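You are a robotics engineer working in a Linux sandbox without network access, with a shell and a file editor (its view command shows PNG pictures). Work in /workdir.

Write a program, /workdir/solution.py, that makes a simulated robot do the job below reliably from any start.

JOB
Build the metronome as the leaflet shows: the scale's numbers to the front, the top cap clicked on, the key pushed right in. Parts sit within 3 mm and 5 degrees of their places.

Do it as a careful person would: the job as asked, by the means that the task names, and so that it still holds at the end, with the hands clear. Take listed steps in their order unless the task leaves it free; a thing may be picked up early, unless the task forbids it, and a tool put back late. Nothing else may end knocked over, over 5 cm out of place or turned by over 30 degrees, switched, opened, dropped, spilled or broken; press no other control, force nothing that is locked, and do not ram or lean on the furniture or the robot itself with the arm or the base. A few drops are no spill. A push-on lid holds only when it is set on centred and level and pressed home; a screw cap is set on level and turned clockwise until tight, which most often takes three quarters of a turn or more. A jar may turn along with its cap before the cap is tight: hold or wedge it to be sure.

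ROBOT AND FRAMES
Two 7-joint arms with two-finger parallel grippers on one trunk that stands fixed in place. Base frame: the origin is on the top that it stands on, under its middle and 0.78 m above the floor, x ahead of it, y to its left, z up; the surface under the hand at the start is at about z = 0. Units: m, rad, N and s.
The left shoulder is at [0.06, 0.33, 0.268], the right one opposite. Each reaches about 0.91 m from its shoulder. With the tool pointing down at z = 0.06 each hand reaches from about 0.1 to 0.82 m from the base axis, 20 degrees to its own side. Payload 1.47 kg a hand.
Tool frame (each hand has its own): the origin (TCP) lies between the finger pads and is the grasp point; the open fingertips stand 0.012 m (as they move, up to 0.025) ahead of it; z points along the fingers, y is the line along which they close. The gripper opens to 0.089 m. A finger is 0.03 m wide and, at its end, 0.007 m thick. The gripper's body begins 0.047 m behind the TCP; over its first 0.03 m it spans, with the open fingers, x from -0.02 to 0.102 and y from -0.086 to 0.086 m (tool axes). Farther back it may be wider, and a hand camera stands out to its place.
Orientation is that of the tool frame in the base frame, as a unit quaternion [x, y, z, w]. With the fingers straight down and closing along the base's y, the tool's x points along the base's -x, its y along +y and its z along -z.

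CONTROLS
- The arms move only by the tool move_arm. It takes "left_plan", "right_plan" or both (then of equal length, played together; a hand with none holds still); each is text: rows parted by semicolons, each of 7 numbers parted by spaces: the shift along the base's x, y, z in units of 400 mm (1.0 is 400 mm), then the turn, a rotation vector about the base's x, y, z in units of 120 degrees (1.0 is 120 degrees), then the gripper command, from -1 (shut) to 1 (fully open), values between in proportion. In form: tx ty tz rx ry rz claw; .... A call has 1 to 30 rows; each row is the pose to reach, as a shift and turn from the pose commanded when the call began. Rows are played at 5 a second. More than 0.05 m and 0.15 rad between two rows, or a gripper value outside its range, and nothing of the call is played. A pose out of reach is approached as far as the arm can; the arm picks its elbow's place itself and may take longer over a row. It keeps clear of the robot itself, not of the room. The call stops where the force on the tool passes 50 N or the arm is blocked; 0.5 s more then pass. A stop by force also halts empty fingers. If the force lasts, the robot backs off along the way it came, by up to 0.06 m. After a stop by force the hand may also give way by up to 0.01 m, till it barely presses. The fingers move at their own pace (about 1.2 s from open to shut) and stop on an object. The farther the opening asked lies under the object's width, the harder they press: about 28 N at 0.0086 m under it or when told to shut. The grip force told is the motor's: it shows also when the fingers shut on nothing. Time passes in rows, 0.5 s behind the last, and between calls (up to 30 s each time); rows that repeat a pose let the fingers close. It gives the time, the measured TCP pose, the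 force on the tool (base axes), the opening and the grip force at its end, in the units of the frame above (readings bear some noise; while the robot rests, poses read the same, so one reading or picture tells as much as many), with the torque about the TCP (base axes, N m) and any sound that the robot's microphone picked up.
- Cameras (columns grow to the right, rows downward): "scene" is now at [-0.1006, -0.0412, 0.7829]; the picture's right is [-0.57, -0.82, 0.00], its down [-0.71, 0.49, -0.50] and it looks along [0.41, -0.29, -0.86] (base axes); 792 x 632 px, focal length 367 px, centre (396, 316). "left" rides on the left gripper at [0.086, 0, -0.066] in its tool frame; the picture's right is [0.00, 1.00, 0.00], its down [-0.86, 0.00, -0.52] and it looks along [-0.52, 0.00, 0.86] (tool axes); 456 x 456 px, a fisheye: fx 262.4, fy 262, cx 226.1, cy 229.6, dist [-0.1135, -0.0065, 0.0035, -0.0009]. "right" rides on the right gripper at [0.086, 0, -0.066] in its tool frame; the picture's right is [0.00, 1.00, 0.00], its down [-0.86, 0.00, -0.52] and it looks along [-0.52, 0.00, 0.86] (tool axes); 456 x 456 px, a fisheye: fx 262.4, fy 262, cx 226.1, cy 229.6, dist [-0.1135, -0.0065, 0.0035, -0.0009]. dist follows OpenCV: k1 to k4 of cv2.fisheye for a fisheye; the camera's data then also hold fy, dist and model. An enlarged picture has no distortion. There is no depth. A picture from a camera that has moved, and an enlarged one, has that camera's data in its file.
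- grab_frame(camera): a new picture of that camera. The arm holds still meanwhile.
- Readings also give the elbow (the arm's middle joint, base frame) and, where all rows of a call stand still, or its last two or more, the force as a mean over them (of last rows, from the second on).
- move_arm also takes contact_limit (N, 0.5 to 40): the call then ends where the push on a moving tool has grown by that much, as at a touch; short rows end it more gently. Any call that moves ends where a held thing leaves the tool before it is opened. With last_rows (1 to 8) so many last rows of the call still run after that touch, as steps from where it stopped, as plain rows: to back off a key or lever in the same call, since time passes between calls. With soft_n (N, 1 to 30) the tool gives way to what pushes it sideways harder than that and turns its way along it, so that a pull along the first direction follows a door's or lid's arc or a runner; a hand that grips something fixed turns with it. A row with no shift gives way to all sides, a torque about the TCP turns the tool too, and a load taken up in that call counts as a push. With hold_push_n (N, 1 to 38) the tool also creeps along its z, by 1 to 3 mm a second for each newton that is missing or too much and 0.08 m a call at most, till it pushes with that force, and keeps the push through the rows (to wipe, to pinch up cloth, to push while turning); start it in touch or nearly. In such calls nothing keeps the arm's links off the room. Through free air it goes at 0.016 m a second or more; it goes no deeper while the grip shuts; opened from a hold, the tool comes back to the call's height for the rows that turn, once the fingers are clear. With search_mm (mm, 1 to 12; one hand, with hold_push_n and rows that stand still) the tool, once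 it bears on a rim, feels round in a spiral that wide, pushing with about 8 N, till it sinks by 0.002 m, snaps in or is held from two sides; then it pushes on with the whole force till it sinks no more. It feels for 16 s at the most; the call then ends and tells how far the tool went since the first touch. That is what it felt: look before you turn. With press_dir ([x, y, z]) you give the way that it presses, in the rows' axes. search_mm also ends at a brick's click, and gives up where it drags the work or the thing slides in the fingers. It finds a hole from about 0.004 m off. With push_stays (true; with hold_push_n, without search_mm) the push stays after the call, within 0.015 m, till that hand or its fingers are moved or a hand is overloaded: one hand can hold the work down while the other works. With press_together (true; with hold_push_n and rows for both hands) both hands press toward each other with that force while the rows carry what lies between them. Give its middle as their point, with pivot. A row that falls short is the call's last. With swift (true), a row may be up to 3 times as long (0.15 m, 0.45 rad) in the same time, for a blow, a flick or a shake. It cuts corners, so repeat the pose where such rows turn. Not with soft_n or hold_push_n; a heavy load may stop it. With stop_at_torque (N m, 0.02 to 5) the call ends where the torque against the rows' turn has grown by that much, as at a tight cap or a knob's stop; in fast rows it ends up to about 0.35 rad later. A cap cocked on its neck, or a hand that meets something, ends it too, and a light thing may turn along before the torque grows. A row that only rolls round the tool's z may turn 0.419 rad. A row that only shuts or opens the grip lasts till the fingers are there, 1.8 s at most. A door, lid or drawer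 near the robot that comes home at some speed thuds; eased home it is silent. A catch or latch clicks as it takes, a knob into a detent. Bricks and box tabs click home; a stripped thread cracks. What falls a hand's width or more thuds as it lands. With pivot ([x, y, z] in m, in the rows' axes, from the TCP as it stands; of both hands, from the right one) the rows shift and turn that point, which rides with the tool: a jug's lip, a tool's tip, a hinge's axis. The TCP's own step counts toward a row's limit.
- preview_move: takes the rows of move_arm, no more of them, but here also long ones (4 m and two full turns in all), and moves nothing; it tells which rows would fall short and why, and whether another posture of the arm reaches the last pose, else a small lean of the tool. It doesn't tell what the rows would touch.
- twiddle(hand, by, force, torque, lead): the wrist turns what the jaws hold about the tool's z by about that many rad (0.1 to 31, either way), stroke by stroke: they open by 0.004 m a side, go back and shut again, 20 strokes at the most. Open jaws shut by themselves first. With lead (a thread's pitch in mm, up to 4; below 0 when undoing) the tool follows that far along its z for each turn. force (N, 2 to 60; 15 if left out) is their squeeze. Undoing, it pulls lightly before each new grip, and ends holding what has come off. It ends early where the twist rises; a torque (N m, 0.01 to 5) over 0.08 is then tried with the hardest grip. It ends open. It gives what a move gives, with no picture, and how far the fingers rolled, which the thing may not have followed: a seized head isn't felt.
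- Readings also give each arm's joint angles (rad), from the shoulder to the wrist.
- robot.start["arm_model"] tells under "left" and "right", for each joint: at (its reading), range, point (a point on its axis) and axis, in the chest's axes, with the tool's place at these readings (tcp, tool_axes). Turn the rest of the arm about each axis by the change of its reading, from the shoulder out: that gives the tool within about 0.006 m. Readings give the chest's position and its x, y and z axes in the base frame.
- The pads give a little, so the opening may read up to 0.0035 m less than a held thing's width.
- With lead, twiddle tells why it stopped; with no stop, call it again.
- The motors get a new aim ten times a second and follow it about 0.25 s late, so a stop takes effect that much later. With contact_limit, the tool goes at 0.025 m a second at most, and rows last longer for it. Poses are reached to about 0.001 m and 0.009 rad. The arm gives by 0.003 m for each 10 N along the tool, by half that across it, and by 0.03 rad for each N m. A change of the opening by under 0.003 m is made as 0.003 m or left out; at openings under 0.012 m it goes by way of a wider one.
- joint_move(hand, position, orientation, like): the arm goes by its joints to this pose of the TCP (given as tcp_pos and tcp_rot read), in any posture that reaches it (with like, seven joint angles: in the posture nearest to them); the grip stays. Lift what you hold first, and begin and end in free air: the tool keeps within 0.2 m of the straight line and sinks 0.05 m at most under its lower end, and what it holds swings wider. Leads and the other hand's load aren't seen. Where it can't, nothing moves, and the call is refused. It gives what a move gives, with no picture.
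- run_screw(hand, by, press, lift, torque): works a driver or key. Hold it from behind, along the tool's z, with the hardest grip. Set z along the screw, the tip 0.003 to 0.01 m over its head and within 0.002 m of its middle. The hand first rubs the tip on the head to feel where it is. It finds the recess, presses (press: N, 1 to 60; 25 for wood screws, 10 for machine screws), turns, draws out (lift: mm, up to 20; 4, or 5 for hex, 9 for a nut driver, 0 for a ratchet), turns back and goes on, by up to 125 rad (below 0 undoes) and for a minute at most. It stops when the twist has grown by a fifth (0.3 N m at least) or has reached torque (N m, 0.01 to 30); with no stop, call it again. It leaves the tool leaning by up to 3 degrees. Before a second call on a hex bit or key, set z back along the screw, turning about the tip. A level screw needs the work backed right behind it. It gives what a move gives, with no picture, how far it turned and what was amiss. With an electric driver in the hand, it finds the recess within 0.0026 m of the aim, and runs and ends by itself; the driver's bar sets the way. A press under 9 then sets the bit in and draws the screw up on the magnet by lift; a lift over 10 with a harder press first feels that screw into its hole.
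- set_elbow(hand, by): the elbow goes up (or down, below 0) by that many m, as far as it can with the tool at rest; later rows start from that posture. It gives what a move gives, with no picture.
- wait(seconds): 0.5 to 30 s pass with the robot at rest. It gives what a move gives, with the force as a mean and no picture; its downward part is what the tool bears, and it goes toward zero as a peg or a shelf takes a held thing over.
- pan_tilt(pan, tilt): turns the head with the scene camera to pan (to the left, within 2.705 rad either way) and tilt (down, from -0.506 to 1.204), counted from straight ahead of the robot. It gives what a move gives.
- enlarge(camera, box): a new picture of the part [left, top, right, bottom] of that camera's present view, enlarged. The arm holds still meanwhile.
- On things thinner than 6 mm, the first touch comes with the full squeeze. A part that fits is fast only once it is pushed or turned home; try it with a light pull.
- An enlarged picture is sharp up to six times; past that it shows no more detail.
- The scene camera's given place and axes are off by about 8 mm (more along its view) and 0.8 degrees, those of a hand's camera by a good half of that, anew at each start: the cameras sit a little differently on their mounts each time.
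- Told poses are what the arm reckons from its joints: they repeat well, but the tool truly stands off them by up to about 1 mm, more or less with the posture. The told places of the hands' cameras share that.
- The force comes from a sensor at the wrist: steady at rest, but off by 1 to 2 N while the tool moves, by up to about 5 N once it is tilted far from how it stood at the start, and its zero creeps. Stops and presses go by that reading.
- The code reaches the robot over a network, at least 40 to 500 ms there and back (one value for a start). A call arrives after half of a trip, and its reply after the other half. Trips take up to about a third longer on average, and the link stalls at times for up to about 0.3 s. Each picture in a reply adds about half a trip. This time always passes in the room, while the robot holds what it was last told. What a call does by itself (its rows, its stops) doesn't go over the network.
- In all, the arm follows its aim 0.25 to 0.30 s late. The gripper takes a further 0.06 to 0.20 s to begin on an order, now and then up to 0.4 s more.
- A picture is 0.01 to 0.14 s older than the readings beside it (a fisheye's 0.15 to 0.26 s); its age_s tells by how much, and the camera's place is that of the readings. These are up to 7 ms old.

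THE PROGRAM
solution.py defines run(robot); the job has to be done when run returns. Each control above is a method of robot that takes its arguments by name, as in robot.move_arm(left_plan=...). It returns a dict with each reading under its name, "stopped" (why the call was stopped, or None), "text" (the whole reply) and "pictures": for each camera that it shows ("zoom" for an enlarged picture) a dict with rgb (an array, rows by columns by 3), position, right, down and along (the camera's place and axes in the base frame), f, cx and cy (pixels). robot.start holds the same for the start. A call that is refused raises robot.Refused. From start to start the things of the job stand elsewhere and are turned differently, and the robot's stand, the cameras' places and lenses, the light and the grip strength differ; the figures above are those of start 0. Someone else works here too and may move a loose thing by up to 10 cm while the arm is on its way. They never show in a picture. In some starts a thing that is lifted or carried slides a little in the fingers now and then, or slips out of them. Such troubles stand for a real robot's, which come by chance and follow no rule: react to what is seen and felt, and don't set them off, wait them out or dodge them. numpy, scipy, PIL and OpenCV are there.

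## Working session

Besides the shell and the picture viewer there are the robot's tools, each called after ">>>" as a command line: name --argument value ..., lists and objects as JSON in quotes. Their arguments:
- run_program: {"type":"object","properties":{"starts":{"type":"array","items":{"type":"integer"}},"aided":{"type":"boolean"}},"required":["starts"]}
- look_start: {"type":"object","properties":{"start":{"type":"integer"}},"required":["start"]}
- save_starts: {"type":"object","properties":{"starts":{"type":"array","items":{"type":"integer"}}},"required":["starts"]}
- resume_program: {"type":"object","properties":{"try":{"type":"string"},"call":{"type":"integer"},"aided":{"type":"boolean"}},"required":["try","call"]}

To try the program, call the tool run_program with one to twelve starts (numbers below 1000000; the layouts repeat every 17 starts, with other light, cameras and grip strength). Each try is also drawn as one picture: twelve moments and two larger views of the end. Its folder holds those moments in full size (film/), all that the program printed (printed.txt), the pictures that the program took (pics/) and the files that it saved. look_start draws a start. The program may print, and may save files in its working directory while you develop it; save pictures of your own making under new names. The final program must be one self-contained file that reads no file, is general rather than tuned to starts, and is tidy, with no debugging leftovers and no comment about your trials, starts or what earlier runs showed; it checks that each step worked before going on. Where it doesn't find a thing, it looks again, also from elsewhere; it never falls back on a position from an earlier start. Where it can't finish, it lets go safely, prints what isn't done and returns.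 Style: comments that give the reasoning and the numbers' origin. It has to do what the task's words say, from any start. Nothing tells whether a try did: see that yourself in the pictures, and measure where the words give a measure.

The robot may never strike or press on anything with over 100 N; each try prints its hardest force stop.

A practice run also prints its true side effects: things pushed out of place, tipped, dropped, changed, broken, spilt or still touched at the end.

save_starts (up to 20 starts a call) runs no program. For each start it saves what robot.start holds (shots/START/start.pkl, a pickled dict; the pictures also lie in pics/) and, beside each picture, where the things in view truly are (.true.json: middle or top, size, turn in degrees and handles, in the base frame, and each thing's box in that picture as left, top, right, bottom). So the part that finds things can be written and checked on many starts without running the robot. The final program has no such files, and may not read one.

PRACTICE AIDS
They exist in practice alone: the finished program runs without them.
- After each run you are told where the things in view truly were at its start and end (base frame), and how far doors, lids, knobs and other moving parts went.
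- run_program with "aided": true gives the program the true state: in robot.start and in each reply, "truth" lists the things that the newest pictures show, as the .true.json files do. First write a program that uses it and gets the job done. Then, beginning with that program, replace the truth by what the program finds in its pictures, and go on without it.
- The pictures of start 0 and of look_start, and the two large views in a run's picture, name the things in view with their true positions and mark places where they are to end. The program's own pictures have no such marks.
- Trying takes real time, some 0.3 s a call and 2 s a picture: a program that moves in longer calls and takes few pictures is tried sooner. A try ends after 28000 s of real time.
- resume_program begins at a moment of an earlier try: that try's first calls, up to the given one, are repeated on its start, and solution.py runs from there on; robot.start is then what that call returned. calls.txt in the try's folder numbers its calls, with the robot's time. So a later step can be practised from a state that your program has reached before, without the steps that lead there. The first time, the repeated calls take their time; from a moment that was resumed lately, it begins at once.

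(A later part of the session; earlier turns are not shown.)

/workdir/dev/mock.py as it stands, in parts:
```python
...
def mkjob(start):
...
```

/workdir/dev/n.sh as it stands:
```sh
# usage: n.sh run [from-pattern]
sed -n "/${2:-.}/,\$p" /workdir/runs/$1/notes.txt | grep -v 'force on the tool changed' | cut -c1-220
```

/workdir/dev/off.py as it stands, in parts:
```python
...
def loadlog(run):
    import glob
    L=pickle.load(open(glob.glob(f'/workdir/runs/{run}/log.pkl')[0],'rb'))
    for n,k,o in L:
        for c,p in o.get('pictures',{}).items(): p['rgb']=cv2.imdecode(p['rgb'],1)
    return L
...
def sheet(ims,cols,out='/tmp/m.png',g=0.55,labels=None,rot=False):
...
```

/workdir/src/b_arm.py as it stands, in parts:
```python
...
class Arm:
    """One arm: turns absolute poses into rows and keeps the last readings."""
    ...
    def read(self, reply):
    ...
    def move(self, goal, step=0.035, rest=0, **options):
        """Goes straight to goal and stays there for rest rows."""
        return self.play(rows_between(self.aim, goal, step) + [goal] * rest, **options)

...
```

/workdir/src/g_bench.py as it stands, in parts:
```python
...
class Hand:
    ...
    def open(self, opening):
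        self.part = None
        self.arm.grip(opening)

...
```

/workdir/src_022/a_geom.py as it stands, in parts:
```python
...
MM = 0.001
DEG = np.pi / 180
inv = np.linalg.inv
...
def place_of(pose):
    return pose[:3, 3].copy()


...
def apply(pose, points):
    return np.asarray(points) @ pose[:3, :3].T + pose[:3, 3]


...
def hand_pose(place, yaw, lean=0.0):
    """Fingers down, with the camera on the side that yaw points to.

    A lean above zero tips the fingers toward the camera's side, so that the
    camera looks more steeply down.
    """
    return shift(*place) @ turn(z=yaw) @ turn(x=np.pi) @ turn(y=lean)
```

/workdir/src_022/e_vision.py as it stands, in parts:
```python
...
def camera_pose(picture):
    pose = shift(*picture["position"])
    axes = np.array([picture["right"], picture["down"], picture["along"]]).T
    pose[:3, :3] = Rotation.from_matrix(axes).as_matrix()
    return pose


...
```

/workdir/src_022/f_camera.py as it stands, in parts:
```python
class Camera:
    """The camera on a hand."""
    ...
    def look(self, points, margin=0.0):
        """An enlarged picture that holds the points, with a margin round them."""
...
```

```bash
cd /workdir && cat dev/lab.py; cat dev/show.py; cat dev/calls.py; cat dev/tr.py; ls runs; sh dev/n.sh 023_start11 '== rod' | head -70
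```

```text
import sys,glob; sys.path.insert(0,'/workdir/dev')
from off import loadlog,picviews,sheet,CAMR,pickle
for _f in sorted(glob.glob('/workdir/src/[a-z]_*.py')): exec(compile(open(_f).read(),_f,'exec'))
np.set_printoptions(precision=2,suppress=True,linewidth=170)
TOLD=shift(0.08647,0.0010,-0.06563); TOLD[:3,:3]=CAMR
def mkviews(run,mount=None,opening=0.089):
    return {k:View(p,camera_pose(p)@inv(TOLD),TOLD if mount is None else mount,opening) for k,p in picviews(run).items()}
def six(T): return np.r_[place_of(T)/MM,turn_of(T)/DEG]
def draw(v,items,k=2,screens=()):
    im=cv2.resize(v.rgb,None,fx=k,fy=k,interpolation=cv2.INTER_CUBIC)
    for j,(s,T) in enumerate(items):
        P=apply(T,s.outline(place_of(inv(T)@v.camera))[:,:3]); P=P[v.shows(P,[i for n,i in enumerate(items) if n!=j]+list(screens))]
        for u in v.project(P): cv2.circle(im,tuple(((u+.5)*k*8-4).astype(int)),8 if k>1 else 4,[(0,255,255),(255,0,255),(0,255,0),(255,255,0)][j%4],-1,cv2.LINE_AA,3)
    return im
def edge_report(shape,obs,reach=1.2,names=None):
    """obs: (view,pose,screens). Per edge: best displacement (mm) and radius change."""
    out=[]
    for i,e in enumerate(list(shape.edges)+list(shape.barrels)):
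        s=Shape(); s.solids=shape.solids
        if isinstance(e,tuple): s.barrels=[e]; P=e[0][:,:3]; t=e[0][0,3:]; kind='barrel'
        else: s.edges=[e]; P=e[:,:3]; t=e[0,3:]; kind='line' if np.allclose(e[:,3:],t) else 'ring'
        c=P.mean(0); A=[];b=[];w=[]
        for v,T,sc in obs:
            m=v.match(s,T,reach*MM,sc)
            if not m: continue
            r=m.misses(T); J=[(m.misses(T@shift(*d))-r)/1e-4 for d in np.eye(3)*1e-4]
            p0=m.points.copy(); d=p0-c
            if kind=='barrel': d-=np.outer(d@t,t)
            m.points=p0+unit(d)*1e-4*(kind!='line'); J.append((m.misses(T)-r)/1e-4)
            A.append(np.array(J).T); b.append(-r/MM); w.append(m.trust**2/(1+(m.pixel/0.0003)**2))
        if not A: continue
        A=np.vstack(A);b=np.concatenate(b);w=np.concatenate(w);x=np.zeros(4)
        if w.sum()<8: continue
        for _ in range(20):
            W=w/(1+((A@x-b)/0.2)**2); x=np.linalg.solve(A.T*W@A+np.eye(4)*0.3,A.T*W@b)
        print(i,kind,(c/MM).round(1),'xyz'[np.abs(t).argmax()] if kind!='ring' else 'r%.1f'%(norm(P[0]-c)/MM),x,'n%d'%w.sum(),'mad %.2f'%np.median(abs(A@x-b)))
def note(*a): print(*[six(x) if getattr(x,'shape',0)==(4,4) else x for x in a])
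def loadfits(run):
    L=loadlog(run); F=pickle.load(open(glob.glob(f'/workdir/runs/{run}/fits.pkl')[0],'rb')); V={}; S={}
    def sh(n):
        if n not in S: S[n]=globals()[n+'_shape']()
        return S[n]
    for f in F:
        for c,tool,m,o in f['views']:
            if c not in V: V[c]=View(L[c][2]['pictures']['zoom'],tool,m,o); V[c].call=c; V[c].opening=o
        f['call']=c; f['views']=[V[v[0]] for v in f['views']]; f['name']=f['shape']; f['shape']=sh(f['shape']); f['screens']=[(sh(n),p) for n,p in f['screens'] if n]
    return F
def refit(f,**k): return fit_pose(**{**{q:f[q] for q in('views','shape','pose','spreads','screens','about','tries')},**k})
import os
if os.path.exists('/tmp/m.png'): os.remove('/tmp/m.png')
def crop(v,P,half,n=300):
    u=v.project(np.array([P]))[0]; s=v.focal/norm(P-place_of(v.camera))*half
    M=np.array([[2*s/n,0,u[0]-s],[0,2*s/n,u[1]-s]])
    return cv2.warpAffine(v.rgb,M,(n,n),flags=cv2.WARP_INVERSE_MAP|cv2.INTER_CUBIC)
exec(open('/workdir/dev/lab.py').read())
# usage: show.py run cols call[r] ...   (r: raw)
F=loadfits(sys.argv[1]); ims=[]; L=None
for a in sys.argv[3:]:
    c=int(a.rstrip('r')); fs=[f for f in F if c in [v.call for v in f['views']]]
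    if not fs or a[-1]=='r':
        L=L or loadlog(sys.argv[1]); ims.append(cv2.resize(list(L[c][2]['pictures'].values())[0]['rgb'],(456,456))); continue
    v=[v for v in fs[0]['views'] if v.call==c][0]; best={}
    for f in fs:
        if f['name'] not in best or f['out'][1]>best[f['name']]['out'][1]: best[f['name']]=f
    ims.append(draw(v,[(f['shape'],f['out'][0]) for f in best.values()],1))
sheet(ims,int(sys.argv[2]),rot=True,g=.7,labels=sys.argv[3:])
import sys; sys.path.insert(0,'/workdir/dev')
import pickle,glob,numpy as np
from scipy.spatial.transform import Rotation as R
L=pickle.load(open(glob.glob(f'/workdir/runs/{sys.argv[1]}/log.pkl')[0],'rb'))
a,b=int(sys.argv[2]),int(sys.argv[3]); name=sys.argv[4] if len(sys.argv)>4 else None
for i,(n,k,o) in list(enumerate(L))[a:b+1]:
    s='%d %s %s'%(i,n,{q:(v.count(';')+1 if 'plan' in q else np.round(v,2).tolist() if q!='hand' else v) for q,v in k.items() if q not in('camera','box')})
    if 'right_tcp_pos' in o:
        M=R.from_quat(o['right_tcp_rot']).as_matrix()
        s+=' t%.0f %s yaw%.0f z%s F%s o%.1f'%(o['t'],(np.array(o['right_tcp_pos'])*1000).round(1).tolist(),np.degrees(np.arctan2(M[1,0],M[0,0])),np.degrees(M[:2,2]).round(1).tolist(),o['right_force'],o['right_opening']*1000)
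    s+=' '+str(o.get('stopped') or '')[:70]+str(o.get('heard',''))+str(o.get('refused',''))
    if name=='text': s+='\n'+o['text']
    elif name: s+=''.join(' T%s %s %s'%(t['centre'],t.get('yaw'),t.get('tilt')) for t in o.get('truth',[]) if name in t['name'])
    print(s)
# usage: tr.py run a b name...   truth changes relative to the board's centre (mm)
import sys,pickle,numpy as np
L=pickle.load(open(f'/workdir/runs/{sys.argv[1]}/log.pkl','rb')); last=None
B=[t for c in L for t in c[2].get('truth',[]) if t['name']=='project board'][0]['centre']; B=np.array([B[0],B[1],.008])
for i,(n,k,o) in list(enumerate(L))[int(sys.argv[2]):int(sys.argv[3])+1]:
    s=' '.join('%s(%d,%d,%d y%d t%s)'%(q[:3],*np.round((t['centre']-B)*1000),t['yaw']+90,t.get('tilt')) for q in sys.argv[4:] for t in o.get('truth',[]) if t['name'].endswith(' '+q) and 'yaw' in t)
    if s!=last: print(i,o.get('right_opening',''),s)
    last=s
002_start1
003_start0
004_start0
005_start0
006_start0
007_start0
008_start0
008_start14
008_start5
009_start1
010_start1
011_start1
012_start1
013_start1
014_start1
015_start1
016_start1
017_start1
018_start1
018_start3
019_start16
019_start2
019_start7
019_start9
020_start2
021_start10
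021_start16
021_start2
021_start4
021_start6
021_start7
021_start8
021_start9
022_start0
022_start11
022_start12
022_start13
022_start14
022_start15
022_start16
022_start2
022_start5
022_start9
023_start0
023_start11
023_start14
023_start16
023_start2
023_start5
74 == rod 0 False False
76 see rod [0.2 -0.5 -0.0 -0.6 -0.4 -0.0] 0.59
79 see rod [0.5 0.1 -0.0 0.1 -0.1 0.0] 0.72
82 SLID
82 held rod [-6.4 -0.3 -18.9 -0.3 4.1 0.0] 0.48 0.48
85 held rod [0.7 0.3 -0.7 0.1 -0.1 0.0] 0.54 0.60
85 base movement [0.1 0.6 -0.0 -0.0 -0.0 0.1] 0.72
87 left 29.66 force [-0.2 -0.2 0.6] at [0.7 0.1 29.7 0.1 -0.0 -0.1]
92 held rod [-0.8 0.5 -1.3 0.2 0.5 -0.0] 0.60 0.62
92 base movement [0.2 -0.1 -0.0 -0.0 -0.0 0.1] 0.75
94 left 25.72 force [0.0 0.0 0.7] at [0.4 0.6 25.7 0.3 -0.1 -0.2]
95 search force [-0.1 0.2 4.3] at [-0.6 -0.3 24.7 0.1 -0.5 -1.0]
100 held rod [0.6 -0.1 0.3 -0.1 -0.2 0.0] 0.62 0.62
100 base movement [-0.2 -0.3 0.0 -0.0 -0.0 0.0] 0.75
102 left 24.77 force [0.1 0.0 0.8] at [1.1 0.4 24.8 -0.0 -0.1 0.0]
103 search force [-0.4 0.1 4.2] at [-1.1 0.5 23.6 0.1 -0.4 -1.1]
110 press 23.6:8 23.6:8 23.5:9 23.5:9 23.4:4 23.4:3 23.4:1 force [0.4 0.2 0.9] False [-2.8 0.6 23.4 0.1 -0.1 -0.1]
115 held rod [1.2 0.3 -0.0 0.1 -0.3 -0.0] 0.63 0.62
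115 base movement [0.3 0.2 0.0 -0.0 -0.0 -0.1] 0.75
117 left 23.83 force [0.0 -0.2 0.4] at [0.2 -0.7 23.8 -0.2 0.1 0.1]
125 press 23.8:3 23.9:6 23.9:8 23.9:8 23.9:10 23.9:6 23.9:3 23.9:0 force [0.3 -0.2 0.3] False [-0.0 -0.5 23.9 -0.1 -0.1 0.1]
127 TROUBLE the rod does not go in
129 held rod [1.2 -0.4 0.2 -0.2 -0.6 0.0] 0.54 0.55
133 set down [-1.7 -2.9 29.0 0.0 0.1 -0.3]
137 find case [5.1 -135.3 -0.1 0.1 -0.1 -87.2] 0.73
137 find key [-49.6 -290.3 14.0 0.0 2.1 -0.7] 1.00
137 find cap [50.3 -285.4 -0.0 -0.0 -0.0 47.8] 0.63
139 find weight [-28.2 218.7 -0.3 -0.0 -0.0 -0.0] 0.70
142 find rod [-20.2 0.6 30.1 -2.7 0.1 0.1] 1.00
142 find plinth [0.1 -0.0 0.2 0.2 0.1 0.1] 1.00
142 == rod 0 True False
146 TROUBLE the fingers shut to 0.0 mm on the rod
150 find case [5.0 -135.5 -0.1 0.1 -0.1 -87.1] 0.70
150 find key [-49.5 -287.9 14.0 -0.0 1.9 -0.9] 1.00
150 find cap [50.2 -285.3 -0.0 -0.0 -0.0 137.2] 0.62
152 find weight [-28.0 218.4 -0.3 -0.0 -0.0 -0.1] 0.64
155 find rod [-19.5 0.9 30.2 -2.8 -0.3 0.2] 1.00
155 find plinth [0.3 0.1 0.3 0.2 0.2 -0.0] 1.00
155 == rod 0 True False
159 TROUBLE the fingers shut to 0.0 mm on the rod
163 find case [5.1 -135.5 -0.1 0.1 -0.1 -87.2] 0.72
163 find key [-49.4 -287.7 14.0 -0.0 2.0 -0.9] 1.00
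163 find cap [50.4 -285.5 -0.0 -0.0 -0.0 135.3] 0.63
163 find weight [-36.3 -306.4 -0.1 -0.0 -0.0 -0.1] 0.41
165 find weight [-27.9 218.5 -0.3 -0.0 -0.0 -0.1] 0.67
168 find rod [-19.5 0.9 30.3 -2.7 -0.4 0.1] 1.00
168 find plinth [0.2 0.3 0.3 0.2 0.2 0.1] 1.00
168 == rod 0 True False
172 TROUBLE the fingers shut to 0.0 mm on the rod
176 find case [5.0 -135.4 -0.1 0.1 -0.1 -87.1] 0.73
176 find key [-49.6 -290.3 14.0 0.0 1.9 -0.7] 1.00
176 find cap [50.2 -285.4 -0.0 -0.0 -0.1 47.4] 0.61
178 find weight [-28.1 218.3 -0.3 -0.0 -0.0 0.0] 0.70
181 find rod [-19.0 0.8 30.3 -2.9 -0.8 0.2] 1.00
181 find plinth [0.3 0.3 0.3 0.2 0.2 -0.0] 1.00
181 == rod 0 True False
185 TROUBLE the fingers shut to 0.0 mm on the rod
189 find case [4.8 -135.4 -0.1 0.1 -0.1 -87.1] 0.71
189 find key [-49.6 -290.3 14.0 -0.0 1.9 -0.8] 1.00
189 find cap [50.1 -285.0 -0.0 -0.1 -0.0 136.1] 0.61
191 find weight [-27.9 218.6 -0.3 -0.0 -0.0 -0.1] 0.69
194 find rod [-19.2 0.8 30.4 -2.7 -0.6 0.1] 1.00
194 find plinth [0.3 -0.0 0.4 0.2 0.2 -0.1] 1.00
194 == rod 0 True False
198 TROUBLE the fingers shut to 0.0 mm on the rod
202 find case [5.0 -135.5 -0.1 0.1 -0.1 -87.3] 0.72
202 find key [-49.6 -288.2 14.0 -0.0 1.9 -0.9] 1.00
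202 find cap [50.2 -285.4 -0.0 -0.0 -0.0 48.0] 0.65
204 find weight [-28.4 218.8 -0.3 -0.0 -0.0 -0.0] 0.69
207 find rod [-19.7 0.7 30.4 -2.7 -0.3 0.1] 1.00
```

View /workdir/start0/pics/000_scene.png

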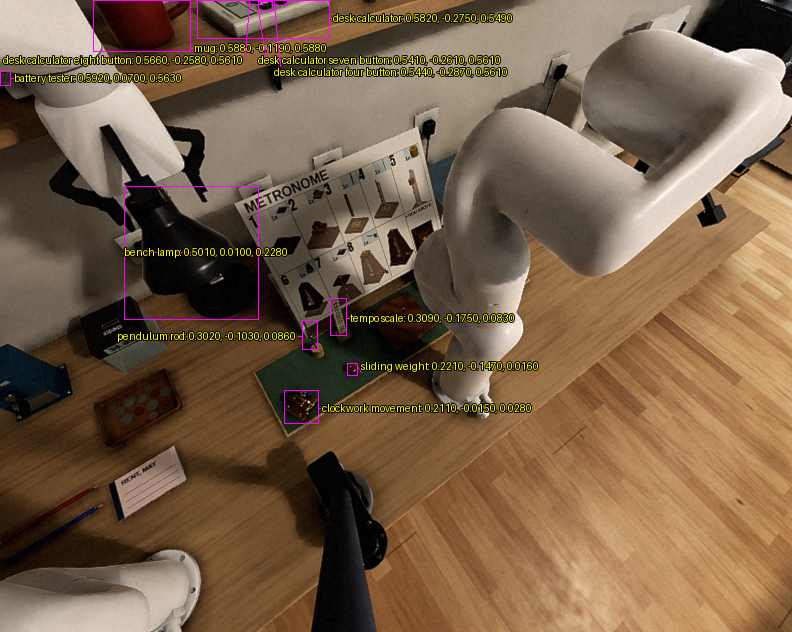

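```bash
cd /workdir && cat dev/plan.py; cat dev/mock.py | head -80; ls dev; python3 dev/tr.py 023_start11 78 135 rod scale | head -30; python3 dev/tr.py 023_start0 0 200 rod | head -40
```

```text
exec(open('/workdir/dev/mock.py').read())
note=lambda *a:None
def dry(j,parts):
    e=j.eyes; e.camera.look=lambda *a:None; e.see=e.see_held=lambda *a,**k:None; h=j.hand; out=[]
    for p in parts:
        o=p.name[:3]+':'
        try:
            for n in range(5):
                g,p.pose,place=j.bench.plan(p); o+='%d(%d w%d)'%(p.grips.index(g),j.bench.room_for(p,g,p.pose)/MM,j.bench.winding(p.pose@g.pose)/DEG)
                def grip(op): j.arm.asked=op; j.arm.opening=op or g.width
                j.arm.grip=grip; j.grasp(p,g); j.lift(p)
                if place is None: break
                j.set_down(p,place); h.slide(place@inv(h.hold)); j.let_go(p); o+='R'
            for hv in p.hovers: h.travel(p.goal(p.depth)@shift(*hv)@inv(h.hold))
            o+='w%d'%(j.bench.winding(j.arm.aim)/DEG)
            h.slide(p.goal()@inv(h.hold)); j.let_go(p)
            globals()['fit_pose']=lambda v,s,p,*a,**k:(p,1); e.read_scale=lambda *a:a[-1]; e.inspect(p)
        except Trouble as x: o+=' !!'+str(x)[:30]; h.part=None; h.slide(at_height(j.arm.aim,.3))
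        p.pose=p.goal(); p.fitted=True; out.append(o)
    return ' '.join(out)
if __name__=='__main__' and sys.argv[0].endswith('plan.py'):
  for s in [int(a) for a in sys.argv[1:]] or range(17):
    j=mkjob(s); t=time.time(); o=dry(j,j.bench.kit[1:]); j.hand.travel(hand_pose(apply(j.bench.board, (-0.02, -0.25, 0.28)), -60 * DEG))
    print(s,'%.0fs'%(time.time()-t),o,flush=True)
exec(open('/workdir/dev/lab.py').read())
import json,time
NAMES={'movement':'clockwork movement','weight':'sliding weight','case':'pyramid case','cap':'top cap','scale':'tempo scale','rod':'pendulum rod','key':'winding key'}
class Fake:
    def __init__(s,start=0):
        s.start=pickle.load(open(f'/workdir/shots/{start}/start.pkl','rb'))
    def preview_move(s,**k): return {'text':''}
def mkjob(start):
    j=Job(Fake(start)); T={}
    for f in glob.glob(f'/workdir/shots/{start}/pics/*.true.json'):
        for t in json.load(open(f))['things']: T[t['name']]=t
    B=shift(0.259,round(T['winding key']['centre'][1]+0.291,2),0.008)
    j.bench.board=j.bench["plinth"].pose=B
    for p in j.bench.kit[1:]:
        t=T[NAMES[p.name]]
        p.pose=B@p.holder if p.holder is not None else shift(*t['centre'][:2],0.008)@turn(z=(t['yaw']+90)*DEG)
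    a=j.arm; a.wy=-np.pi/2; a.pose=a.aim=hand_pose(apply(B,(0,0,0.3)),a.wy)
    a.wound_yaw=lambda:a.wy
    def play(poses,**o):
        for p in poses: a.wy=wrap(yaw_of(p),middle=a.wy); a.pose=a.aim=p
        a.opening=a.asked or a.opening; a.last=poses
    a.play=play; a.unfold=lambda:0
    return j
base.py
build.sh
calls.py
e1.py
e2.py
e3.py
e4.py
e5.py
e6.py
e7.py
e8.py
ed.py
jt.py
lab.py
logger.py
m0.npy
mock.py
mont.py
n.sh
off.py
plan.py
show.py
tr.py
x_window.py
78 0.022 rod(43,207,78 y0 t2) sca(-3,0,119 y0 t0)
81 0.0043 rod(43,208,109 y1 t2) sca(-3,0,119 y0 t0)
83 0.0043 rod(-18,22,139 y-14 t3) sca(-3,0,119 y0 t0)
86 0.0043 rod(-19,0,138 y-14 t3) sca(-3,0,119 y0 t0)
87 0.0043 rod(-19,0,133 y-14 t3) sca(-3,-1,119 y0 t0)
88 0.0043 rod(-19,0,138 y-14 t3) sca(-3,0,119 y0 t0)
90 0.0043 rod(-19,22,143 y-14 t3) sca(-3,0,119 y0 t0)
93 0.0043 rod(-18,0,143 y-14 t4) sca(-3,0,119 y0 t0)
94 0.0043 rod(-18,0,133 y-14 t3) sca(-3,0,119 y0 t0)
95 0.0043 rod(-19,0,133 y-13 t4) sca(-3,0,119 y0 t0)
96 0.0043 rod(-20,0,135 y-12 t4) sca(-3,0,119 y0 t0)
97 0.0043 rod(-18,0,143 y-12 t4) sca(-3,0,119 y0 t0)
98 0.0043 rod(-18,22,144 y-12 t4) sca(-3,0,119 y0 t0)
99  rod(-18,21,144 y-12 t4) sca(-3,0,119 y0 t0)
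101 0.0043 rod(-18,0,144 y-12 t4) sca(-3,0,119 y0 t0)
102 0.0043 rod(-17,0,133 y-12 t4) sca(-3,0,119 y0 t0)
103 0.0043 rod(-19,0,133 y-13 t5) sca(-3,0,119 y0 t0)
104 0.0043 rod(-19,1,133 y-12 t5) sca(-3,0,119 y0 t0)
108 0.0043 rod(-19,0,133 y-12 t5) sca(-3,0,119 y0 t0)
109 0.0043 rod(-20,1,133 y-12 t5) sca(-3,0,119 y0 t0)
111 0.0043 rod(-20,1,138 y-12 t5) sca(-3,0,119 y0 t0)
112 0.0043 rod(-18,0,145 y-12 t5) sca(-3,0,119 y0 t0)
113 0.0043 rod(-17,22,145 y-12 t5) sca(-3,0,119 y0 t0)
116 0.0043 rod(-17,0,145 y-12 t5) sca(-3,0,119 y0 t0)
117 0.0043 rod(-17,0,133 y-12 t5) sca(-3,0,119 y0 t0)
119 0.0043 rod(-17,0,133 y-12 t4) sca(-3,0,119 y0 t0)
120 0.0043 rod(-17,0,133 y-12 t5) sca(-3,0,119 y0 t0)
124 0.0043 rod(-17,0,133 y-13 t5) sca(-3,0,119 y0 t0)
126 0.0043 rod(-18,0,138 y-13 t5) sca(-3,0,119 y0 t0)
127 0.0043 rod(-18,0,145 y-13 t5) sca(-3,0,119 y0 t0)
0 0.0889 rod(43,207,78 y0 t2)
99 0.0043 rod(43,206,78 y0 t1)
100 0.0043 rod(43,207,132 y0 t1)
102 0.0043 rod(-7,23,161 y-16 t9)
105 0.0043 rod(-8,1,161 y-16 t9)
106 0.0043 rod(-8,2,133 y-16 t9)
107 0.0043 rod(-8,1,133 y-15 t9)
108 0.0043 rod(-8,2,133 y-15 t9)
110 0.0043 rod(-8,2,133 y-15 t10)
111 0.0043 rod(-8,2,133 y-15 t9)
112 0.0043 rod(-8,2,133 y-15 t10)
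115 0.0043 rod(-9,2,153 y-15 t9)
116 0.0043 rod(-8,2,161 y-15 t9)
117 0.0043 rod(-8,23,161 y-15 t9)
120 0.0043 rod(-9,0,161 y-15 t10)
121 0.0043 rod(-8,0,159 y-15 t10)
122 0.0043 rod(-8,0,163 y-15 t10)
123 0.0043 rod(-8,0,160 y-15 t10)
124 0.0043 rod(-8,22,169 y-14 t10)
127 0.0043 rod(-5,-1,169 y-14 t11)
128 0.0043 rod(-5,0,159 y-14 t11)
129 0.0043 rod(-7,0,158 y-14 t12)
130 0.0043 rod(-7,-1,160 y-14 t12)
131 0.0043 rod(-6,-1,168 y-14 t12)
132 0.0043 rod(-5,21,169 y-14 t12)
135 0.0043 rod(-6,-1,169 y-14 t11)
136 0.0043 rod(-5,-1,159 y-14 t11)
137 0.0043 rod(-6,-3,158 y-15 t11)
138 0.0043 rod(-8,-3,160 y-14 t11)
139 0.0043 rod(-7,-1,168 y-14 t11)
140 0.0043 rod(56,210,147 y1 t11)
143 0.0043 rod(56,211,94 y1 t11)
144 0.0218 rod(27,233,5 y197 t88)
```

```bash
cd /workdir && cat > /tmp/a.py <<'E'
exec(open('/workdir/dev/mock.py').read())
for s in range(17):
    j=mkjob(s); B=j.bench.board
    print(s,'%.2f'%B[1,3],' '.join('%s(%d,%d)'%(p.name[:3],*(place_of(inv(B)@p.pose)[:2]/MM)) for p in j.bench.kit[1:] if p.holder is None))
E
python3 /tmp/a.py; python3 dev/show.py 023_start0 3 103r 104r 113r 103 104 118; sh dev/n.sh 023_start0 '== rod' | head -20
```

```text
0 -0.31 mov(-48,295) wei(-38,163) cas(-25,-166) cap(50,-291)
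1 -0.31 mov(-40,290) wei(-45,145) cas(-63,-161) cap(36,-284)
2 -0.36 mov(-39,294) wei(-34,104) cas(-51,-148) cap(67,-290)
3 -0.41 mov(10,295) wei(-48,228) cas(-7,-147) cap(37,-284)
4 -0.31 mov(-40,288) wei(-7,220) cas(12,-174) cap(36,-284)
5 -0.41 mov(2,267) wei(-54,114) cas(-52,-158) cap(55,-279)
6 -0.31 mov(-25,134) wei(25,244) cas(13,-174) cap(34,-299)
7 -0.31 mov(-39,125) wei(52,96) cas(-43,-168) cap(36,-284)
8 -0.31 mov(-49,109) wei(-42,280) cas(-31,-145) cap(21,-296)
9 -0.31 mov(-3,106) wei(-62,295) cas(13,-174) cap(37,-284)
10 -0.31 mov(-39,125) wei(-62,289) cas(11,-129) cap(19,-280)
11 -0.26 mov(-39,125) wei(-27,219) cas(5,-136) cap(50,-286)
12 -0.31 mov(-58,204) wei(-63,280) cas(-58,-160) cap(62,-279)
13 -0.31 mov(-28,269) wei(-1,103) cas(13,-174) cap(37,-284)
14 -0.31 mov(-1,123) wei(1,183) cas(-37,-142) cap(26,-281)
15 -0.31 mov(-1,263) wei(5,110) cas(6,-153) cap(37,-284)
16 -0.36 mov(0,106) wei(19,288) cas(-26,-181) cap(36,-285)
93 == rod 0 False False
95 see rod [0.7 0.6 -0.0 0.1 -0.0 0.0] 0.66
98 see rod [0.2 -0.2 0.0 0.2 -0.4 -0.0] 0.62
101 SLID
101 held rod [-27.3 1.2 -13.7 0.7 10.1 -0.2] 0.57 0.57
104 held rod [1.5 -0.9 0.7 -0.2 -0.4 0.0] 0.55 0.52
104 base movement [-0.4 -0.3 -0.0 0.0 -0.0 -0.1] 0.69
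106 left 8.66 force [0.3 0.0 1.5] at [0.1 0.4 8.7 -0.2 -0.1 0.2]
114 press 8.9:3 8.4:6 8.2:7 8.2:8 8.3:9 8.2:5 8.3:3 8.4:1 force [0.1 0.3 1.5] False [0.1 0.3 8.4 -0.3 -0.2 0.2]
119 held rod [0.5 -0.4 -0.3 -0.2 -0.1 0.0] 0.56 0.54
119 base movement [-0.7 -0.4 -0.0 0.0 -0.0 0.9] 0.69
121 left 34.17 force [-0.4 0.4 0.9] at [1.4 -0.9 34.2 -0.3 -0.3 -0.2]
126 held rod [-4.5 0.5 0.7 0.4 1.3 -0.1] 0.56 0.52
126 base movement [0.3 -0.1 -0.0 0.0 -0.0 0.2] 0.69
128 left 25.86 force [-0.1 0.1 1.0] at [0.5 0.4 25.9 -0.1 0.1 0.0]
129 search force [0.1 -0.2 5.0] at [-0.9 0.1 25.3 -0.2 -0.3 -0.4]
134 held rod [1.7 -0.4 0.8 -0.2 -0.7 0.1] 0.53 0.47
134 base movement [-0.3 -0.2 0.0 0.0 -0.0 0.1] 0.77
136 left 26.73 force [0.0 0.4 0.6] at [1.0 -0.6 26.7 -0.2 -0.1 -0.4]
137 search force [0.5 1.0 4.9] at [0.3 -2.4 26.1 -0.1 -0.3 -1.2]Traceback (most recent call last):
  File "/workdir/dev/show.py", line 7, in <module>
    L=L or loadlog(sys.argv[1]); ims.append(cv2.resize(list(L[c][2]['pictures'].values())[0]['rgb'],(456,456))); continue
                                                       ~~~~~~~~~~~~~~~~~~~~~~~~~~~~~~~~~~^^^
IndexError: list index out of range
```

View /tmp/m.png

```text
The path /tmp/m.png does not exist. Please provide a valid path.
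```

```bash
cd /workdir && cat dev/build.sh; cat dev/x_window.py; sh dev/n.sh 023_start5 '== scale' | head -24; cat > dev/x_side.py <<'E'

def run(robot):
    import pickle
    L=pickle.load(open('/workdir/shots/0/start.pkl','rb'))
    robot.start=dict(robot.start); robot.start['arm_model']=L['arm_model']
    robot.start['pictures']={'left':robot.grab_frame(camera='left')['pictures']['left']}
    left=Arm(robot,'left'); right=Arm(robot,'right'); cam=Camera(robot,left)
    p=place_of(right.pose); by=round(p[1]-0.022,2)
    print(left.move(hand_pose((0.22,by+0.55,0.33),90*DEG,-20*DEG),rest=2), left.joints, left.reply['left_elbow'])
    robot.grab_frame(camera='left')
    cam.look([p,p-(0,0,0.16)],0.02)
    cam.look([(0.26,by,0.02)],0.1)
    s=robot.grab_frame(camera='scene')['pictures']['scene']
    q=apply(inv(camera_pose(s)),p-(0,0,0.1)); u=s['f']*q[:2]/q[2]+(s['cx'],s['cy'])
    robot.enlarge(camera='scene',box=[int(u[0]-66),int(u[1]-53),int(u[0]+66),int(u[1]+53)])
    print(left.move(hand_pose((0.22,by+0.5,0.45),90*DEG,-10*DEG),rest=2), left.joints, left.reply['left_elbow'])
    cam.look([p,p-(0,0,0.16)],0.02)
    print(left.move(hand_pose((0.2,by+0.3,0.22),90*DEG,-20*DEG),rest=2), left.joints, left.reply['left_elbow'])
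    cam.look([p,p-(0,0,0.16)],0.02)
E
sh dev/build.sh dev/x_side.py
```

```text
cd /workdir; cat src/[a-z]_*.py $1 dev/logger.py > solution.py; python -c "import solution"

_build=Job.build
def _b(s):
    _build(s)
    w,r=s.bench['weight'],s.bench['rod']
    views=[s.eyes.look_at(apply(w.pose,(0,0,0.02)),0.2,0.07,yaw,slant) for yaw,slant in ((-145,45),(145,45))]
    for p in (w,r):
        pose,share=fit_pose(views,p.shape,s.bench['plinth'].pose@shift(-0.02,0,0.119 if p is w else 0.03),(2,2,.3,1,1,0) if p is w else (1,1,.3,1.5,1.5,0),(),tries=4)
        note('window',p.name,inv(s.bench['plinth'].pose)@pose,share)
    if s.bench.board[1,3]<-0.34:
        a=s.arm
        s.hand.travel(hand_pose(s.bench.shoulder + (0.08, -0.44, 0.06), -70 * DEG))
        j=a.joints.copy(); note('before',j); j[0]+=np.pi; j[1]*=-1; j[2]-=np.pi*np.sign(j[2]); j=np.clip(j,-2.9,2.9)
        a.read(a.robot.joint_move(hand='right',position=a.reply['right_tcp_pos'],orientation=a.reply['right_tcp_rot'],like=j.tolist())); a.aim=a.pose
        note('flipped',a.joints)
        s.hand.travel(hand_pose(apply(s.bench.board,(0,0,0.35)),0)); note('at plinth',a.joints)
        s.hand.right_posture()
        s.hand.travel(hand_pose(apply(s.bench.board,(0,-0.2,0.35)),0)); note('at plinth',a.joints)
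Job.build=_b
75 == scale 0 False False
77 see scale [0.5 -0.0 -0.0 -0.5 -0.0 0.3] 0.92
80 see scale [0.4 0.2 0.0 -0.3 -0.1 -0.6] 0.85
83 held scale [-0.6 -0.1 -0.0 -0.2 0.1 -0.0] 0.87 0.84
86 held scale [0.1 0.2 -0.1 0.1 -0.1 0.2] 0.90 0.91
86 base movement [-0.3 0.2 0.0 0.0 -0.1 -0.1] 0.72
88 left 11.57 force [-0.5 -0.1 0.4] at [0.3 -0.4 11.6 -0.0 0.0 0.1]
89 stop stopped in row 3 (right hand): it sank and bears again, or is held from two sides; the commanded pose is now the measured one
89 search force [-0.5 -0.3 0.4] at [1.0 1.4 -0.6 0.1 0.2 0.1]
93 press -0.6:3 -0.5:6 -0.5:3 -0.5:1 force [0.0 -0.2 0.5] True [0.7 1.2 -0.5 0.1 0.2 0.1]
95 settle [-0.2 0.3 -0.6 0.1 0.1 0.1] [0.7 -0.3 -0.3]
104 proud [-0.8 -1.9 3.1 -0.1 -0.0 -0.4] 0.62
104 check scale [-0.8 -1.3 0.1 0.3 0.1 -0.2] 0.63
104 == rod 1 False False
106 see rod [0.9 -1.4 -0.0 -0.1 -0.5 -0.0] 0.75
109 see rod [0.4 -0.6 0.0 -0.1 -0.7 0.0] 0.64
112 SLID
112 held rod [-3.7 -0.4 -14.4 -0.0 2.0 -0.1] 0.59 0.59
115 held rod [1.1 -0.1 -0.1 -0.1 -0.5 0.0] 0.71 0.67
115 base movement [-0.3 -0.4 0.0 0.0 -0.0 0.7] 0.74
117 left -2.50 force [0.4 -0.4 0.7] at [0.8 0.4 -2.5 0.1 -0.2 -0.0]
121 press -2.5:3 -2.4:6 -2.6:3 -2.5:1 force [0.6 0.4 1.0] True [0.6 -0.1 -2.5 0.1 -0.2 -0.0]
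123 settle [0.3 -0.5 -2.5 -0.1 -0.1 -0.2] [-0.4 0.0 -0.3]
132 check scale [-0.4 -0.8 0.2 -0.0 0.1 -0.5] 0.61
```

>>> resume_program --try "023_start11" --call 83 --aided true

```text
start 11: the program ran to its end; ended at 201 s after 11 calls; force stops 0; side effects: met rod is still touched; picture: runs/024_start11/film.png
truly, at the start (base frame, m): clockwork movement middle [0.22, -0.135, 0.028], turned -82.0 degrees; tempo scale middle [0.309, -0.125, 0.083], turned -90.0 degrees; pendulum rod middle [0.302, -0.053, 0.086], turned -90.0 degrees; sliding weight middle [0.231, -0.041, 0.016], turned 40.0 degrees; pyramid case middle [0.264, -0.396, 0.1], turned -177.0 degrees; winding key middle [0.211, -0.551, 0.022], turned -90.0 degrees; top cap middle [0.31, -0.546, 0.022], turned 47.0 degrees; mug middle [0.588, -0.069, 0.588], turned -95.0 degrees; desk calculator middle [0.598, -0.227, 0.549], turned 7.0 degrees; silver bangle middle [0.28, -0.77, 0.006], turned 0.0 degrees; bench lamp middle [0.501, 0.06, 0.228], turned -90.0 degrees; leaflet middle [0.45, -0.26, 0.154], turned -90.0 degrees; denim patch middle [0.263, -0.946, 0.001], its own corners [[0.198, -1.015, 0.001], [0.326, -1.008, 0.005], [0.325, -0.881, 0.001], [0.197, -0.887, 0.001]], 100% lying open; running medal middle [0.36, -0.78, 0.003], turned 0.0 degrees; ultrasonic cleaner start button middle [0.407, -0.67, 0.048], slid to -0.0 (shut 0.0, open 0.003)
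truly, at the end (base frame, m): clockwork movement middle [0.257, -0.26, 0.044], turned -90.0 degrees; tempo scale middle [0.256, -0.26, 0.127], turned -90.0 degrees; pendulum rod middle [0.241, -0.238, 0.147], turned -104.0 degrees; sliding weight middle [0.231, -0.041, 0.016], turned 40.0 degrees; pyramid case middle [0.264, -0.396, 0.1], turned -177.0 degrees; winding key middle [0.211, -0.551, 0.022], turned -90.0 degrees; top cap middle [0.31, -0.546, 0.022], turned 47.0 degrees; metronome plinth middle [0.26, -0.26, 0.023], turned -90.0 degrees; project board middle [0.259, -0.26, 0.019], turned -90.0 degrees; leaflet middle [0.45, -0.26, 0.154], turned -90.0 degrees; bench lamp middle [0.501, 0.06, 0.228], turned -90.0 degrees; coin middle [0.388, 0.273, 0.005], turned -71.0 degrees; coin middle [0.413, 0.264, 0.005], turned -141.0 degrees; rent receipt book middle [0.25, 0.35, 0.003], turned -90.0 degrees; coin middle [0.374, 0.303, 0.005], turned -54.0 degrees; coin middle [0.399, 0.298, 0.005], turned -162.0 degrees
truly, parts that move: ultrasonic cleaner start button slides from 0 (shut) to 3 (open) mm: -0 at the start, -0 to -0 on the way, -0 at the end; ultrasonic cleaner lid turns from 0 (shut) to 100 (open) degrees: -0 at the start, -0 to -0 on the way, -0 at the end; sewing machine presser foot lever slides from 0 (shut) to 16 (open) mm: 0 at the start, 0 to 0 on the way, 0 at the end; bench lamp switch slides from 0 (shut) to 2 (open) mm: -0 at the start, -0 to -0 on the way, -0 at the end
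None [ 2.03  -1.92  -0.305  2.464 -0.576  2.199 -3.06 ] [0.204, 0.585, 0.215]
None [ 2.463 -1.421 -0.258  1.998 -0.559  2.349 -2.74 ] [0.288, 0.4971, 0.3621]
None [ 2.473 -1.737 -0.918  2.681 -1.204  1.689 -2.688] [0.317, 0.48, 0.251]
```

```bash
cd /workdir && cat > /tmp/a.py <<'E'
exec(open('/workdir/dev/lab.py').read())
L=loadlog('024_start11'); ims=[]
for i,(n,k,o) in enumerate(L):
    if n in('enlarge','grab_frame'):
        for c,p in o['pictures'].items(): print(i,n,c,p['rgb'].shape,p['f'],[q for q in p if q!='rgb']); ims.append(cv2.resize(p['rgb'],(456,456)))
sheet(ims[1:],4,rot=False,g=.7)
E
python3 /tmp/a.py
```

```text
1 grab_frame left (456, 456, 3) 262.4 ['position', 'right', 'down', 'along', 'f', 'cx', 'cy', 'fy', 'dist', 'model', 'age_s']
3 grab_frame left (456, 456, 3) 262.4 ['position', 'right', 'down', 'along', 'f', 'cx', 'cy', 'fy', 'dist', 'model', 'age_s']
4 enlarge zoom (456, 456, 3) 1267.9 ['position', 'right', 'down', 'along', 'f', 'cx', 'cy', 'age_s']
5 enlarge zoom (456, 456, 3) 1442.6 ['position', 'right', 'down', 'along', 'f', 'cx', 'cy', 'age_s']
6 grab_frame scene (632, 792, 3) 410.5 ['position', 'right', 'down', 'along', 'f', 'cx', 'cy', 'age_s']
7 enlarge zoom (632, 792, 3) 2447.3 ['position', 'right', 'down', 'along', 'f', 'cx', 'cy', 'age_s']
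9 enlarge zoom (456, 456, 3) 1336.4 ['position', 'right', 'down', 'along', 'f', 'cx', 'cy', 'age_s']
11 enlarge zoom (456, 456, 3) 710.7 ['position', 'right', 'down', 'along', 'f', 'cx', 'cy', 'age_s']
```

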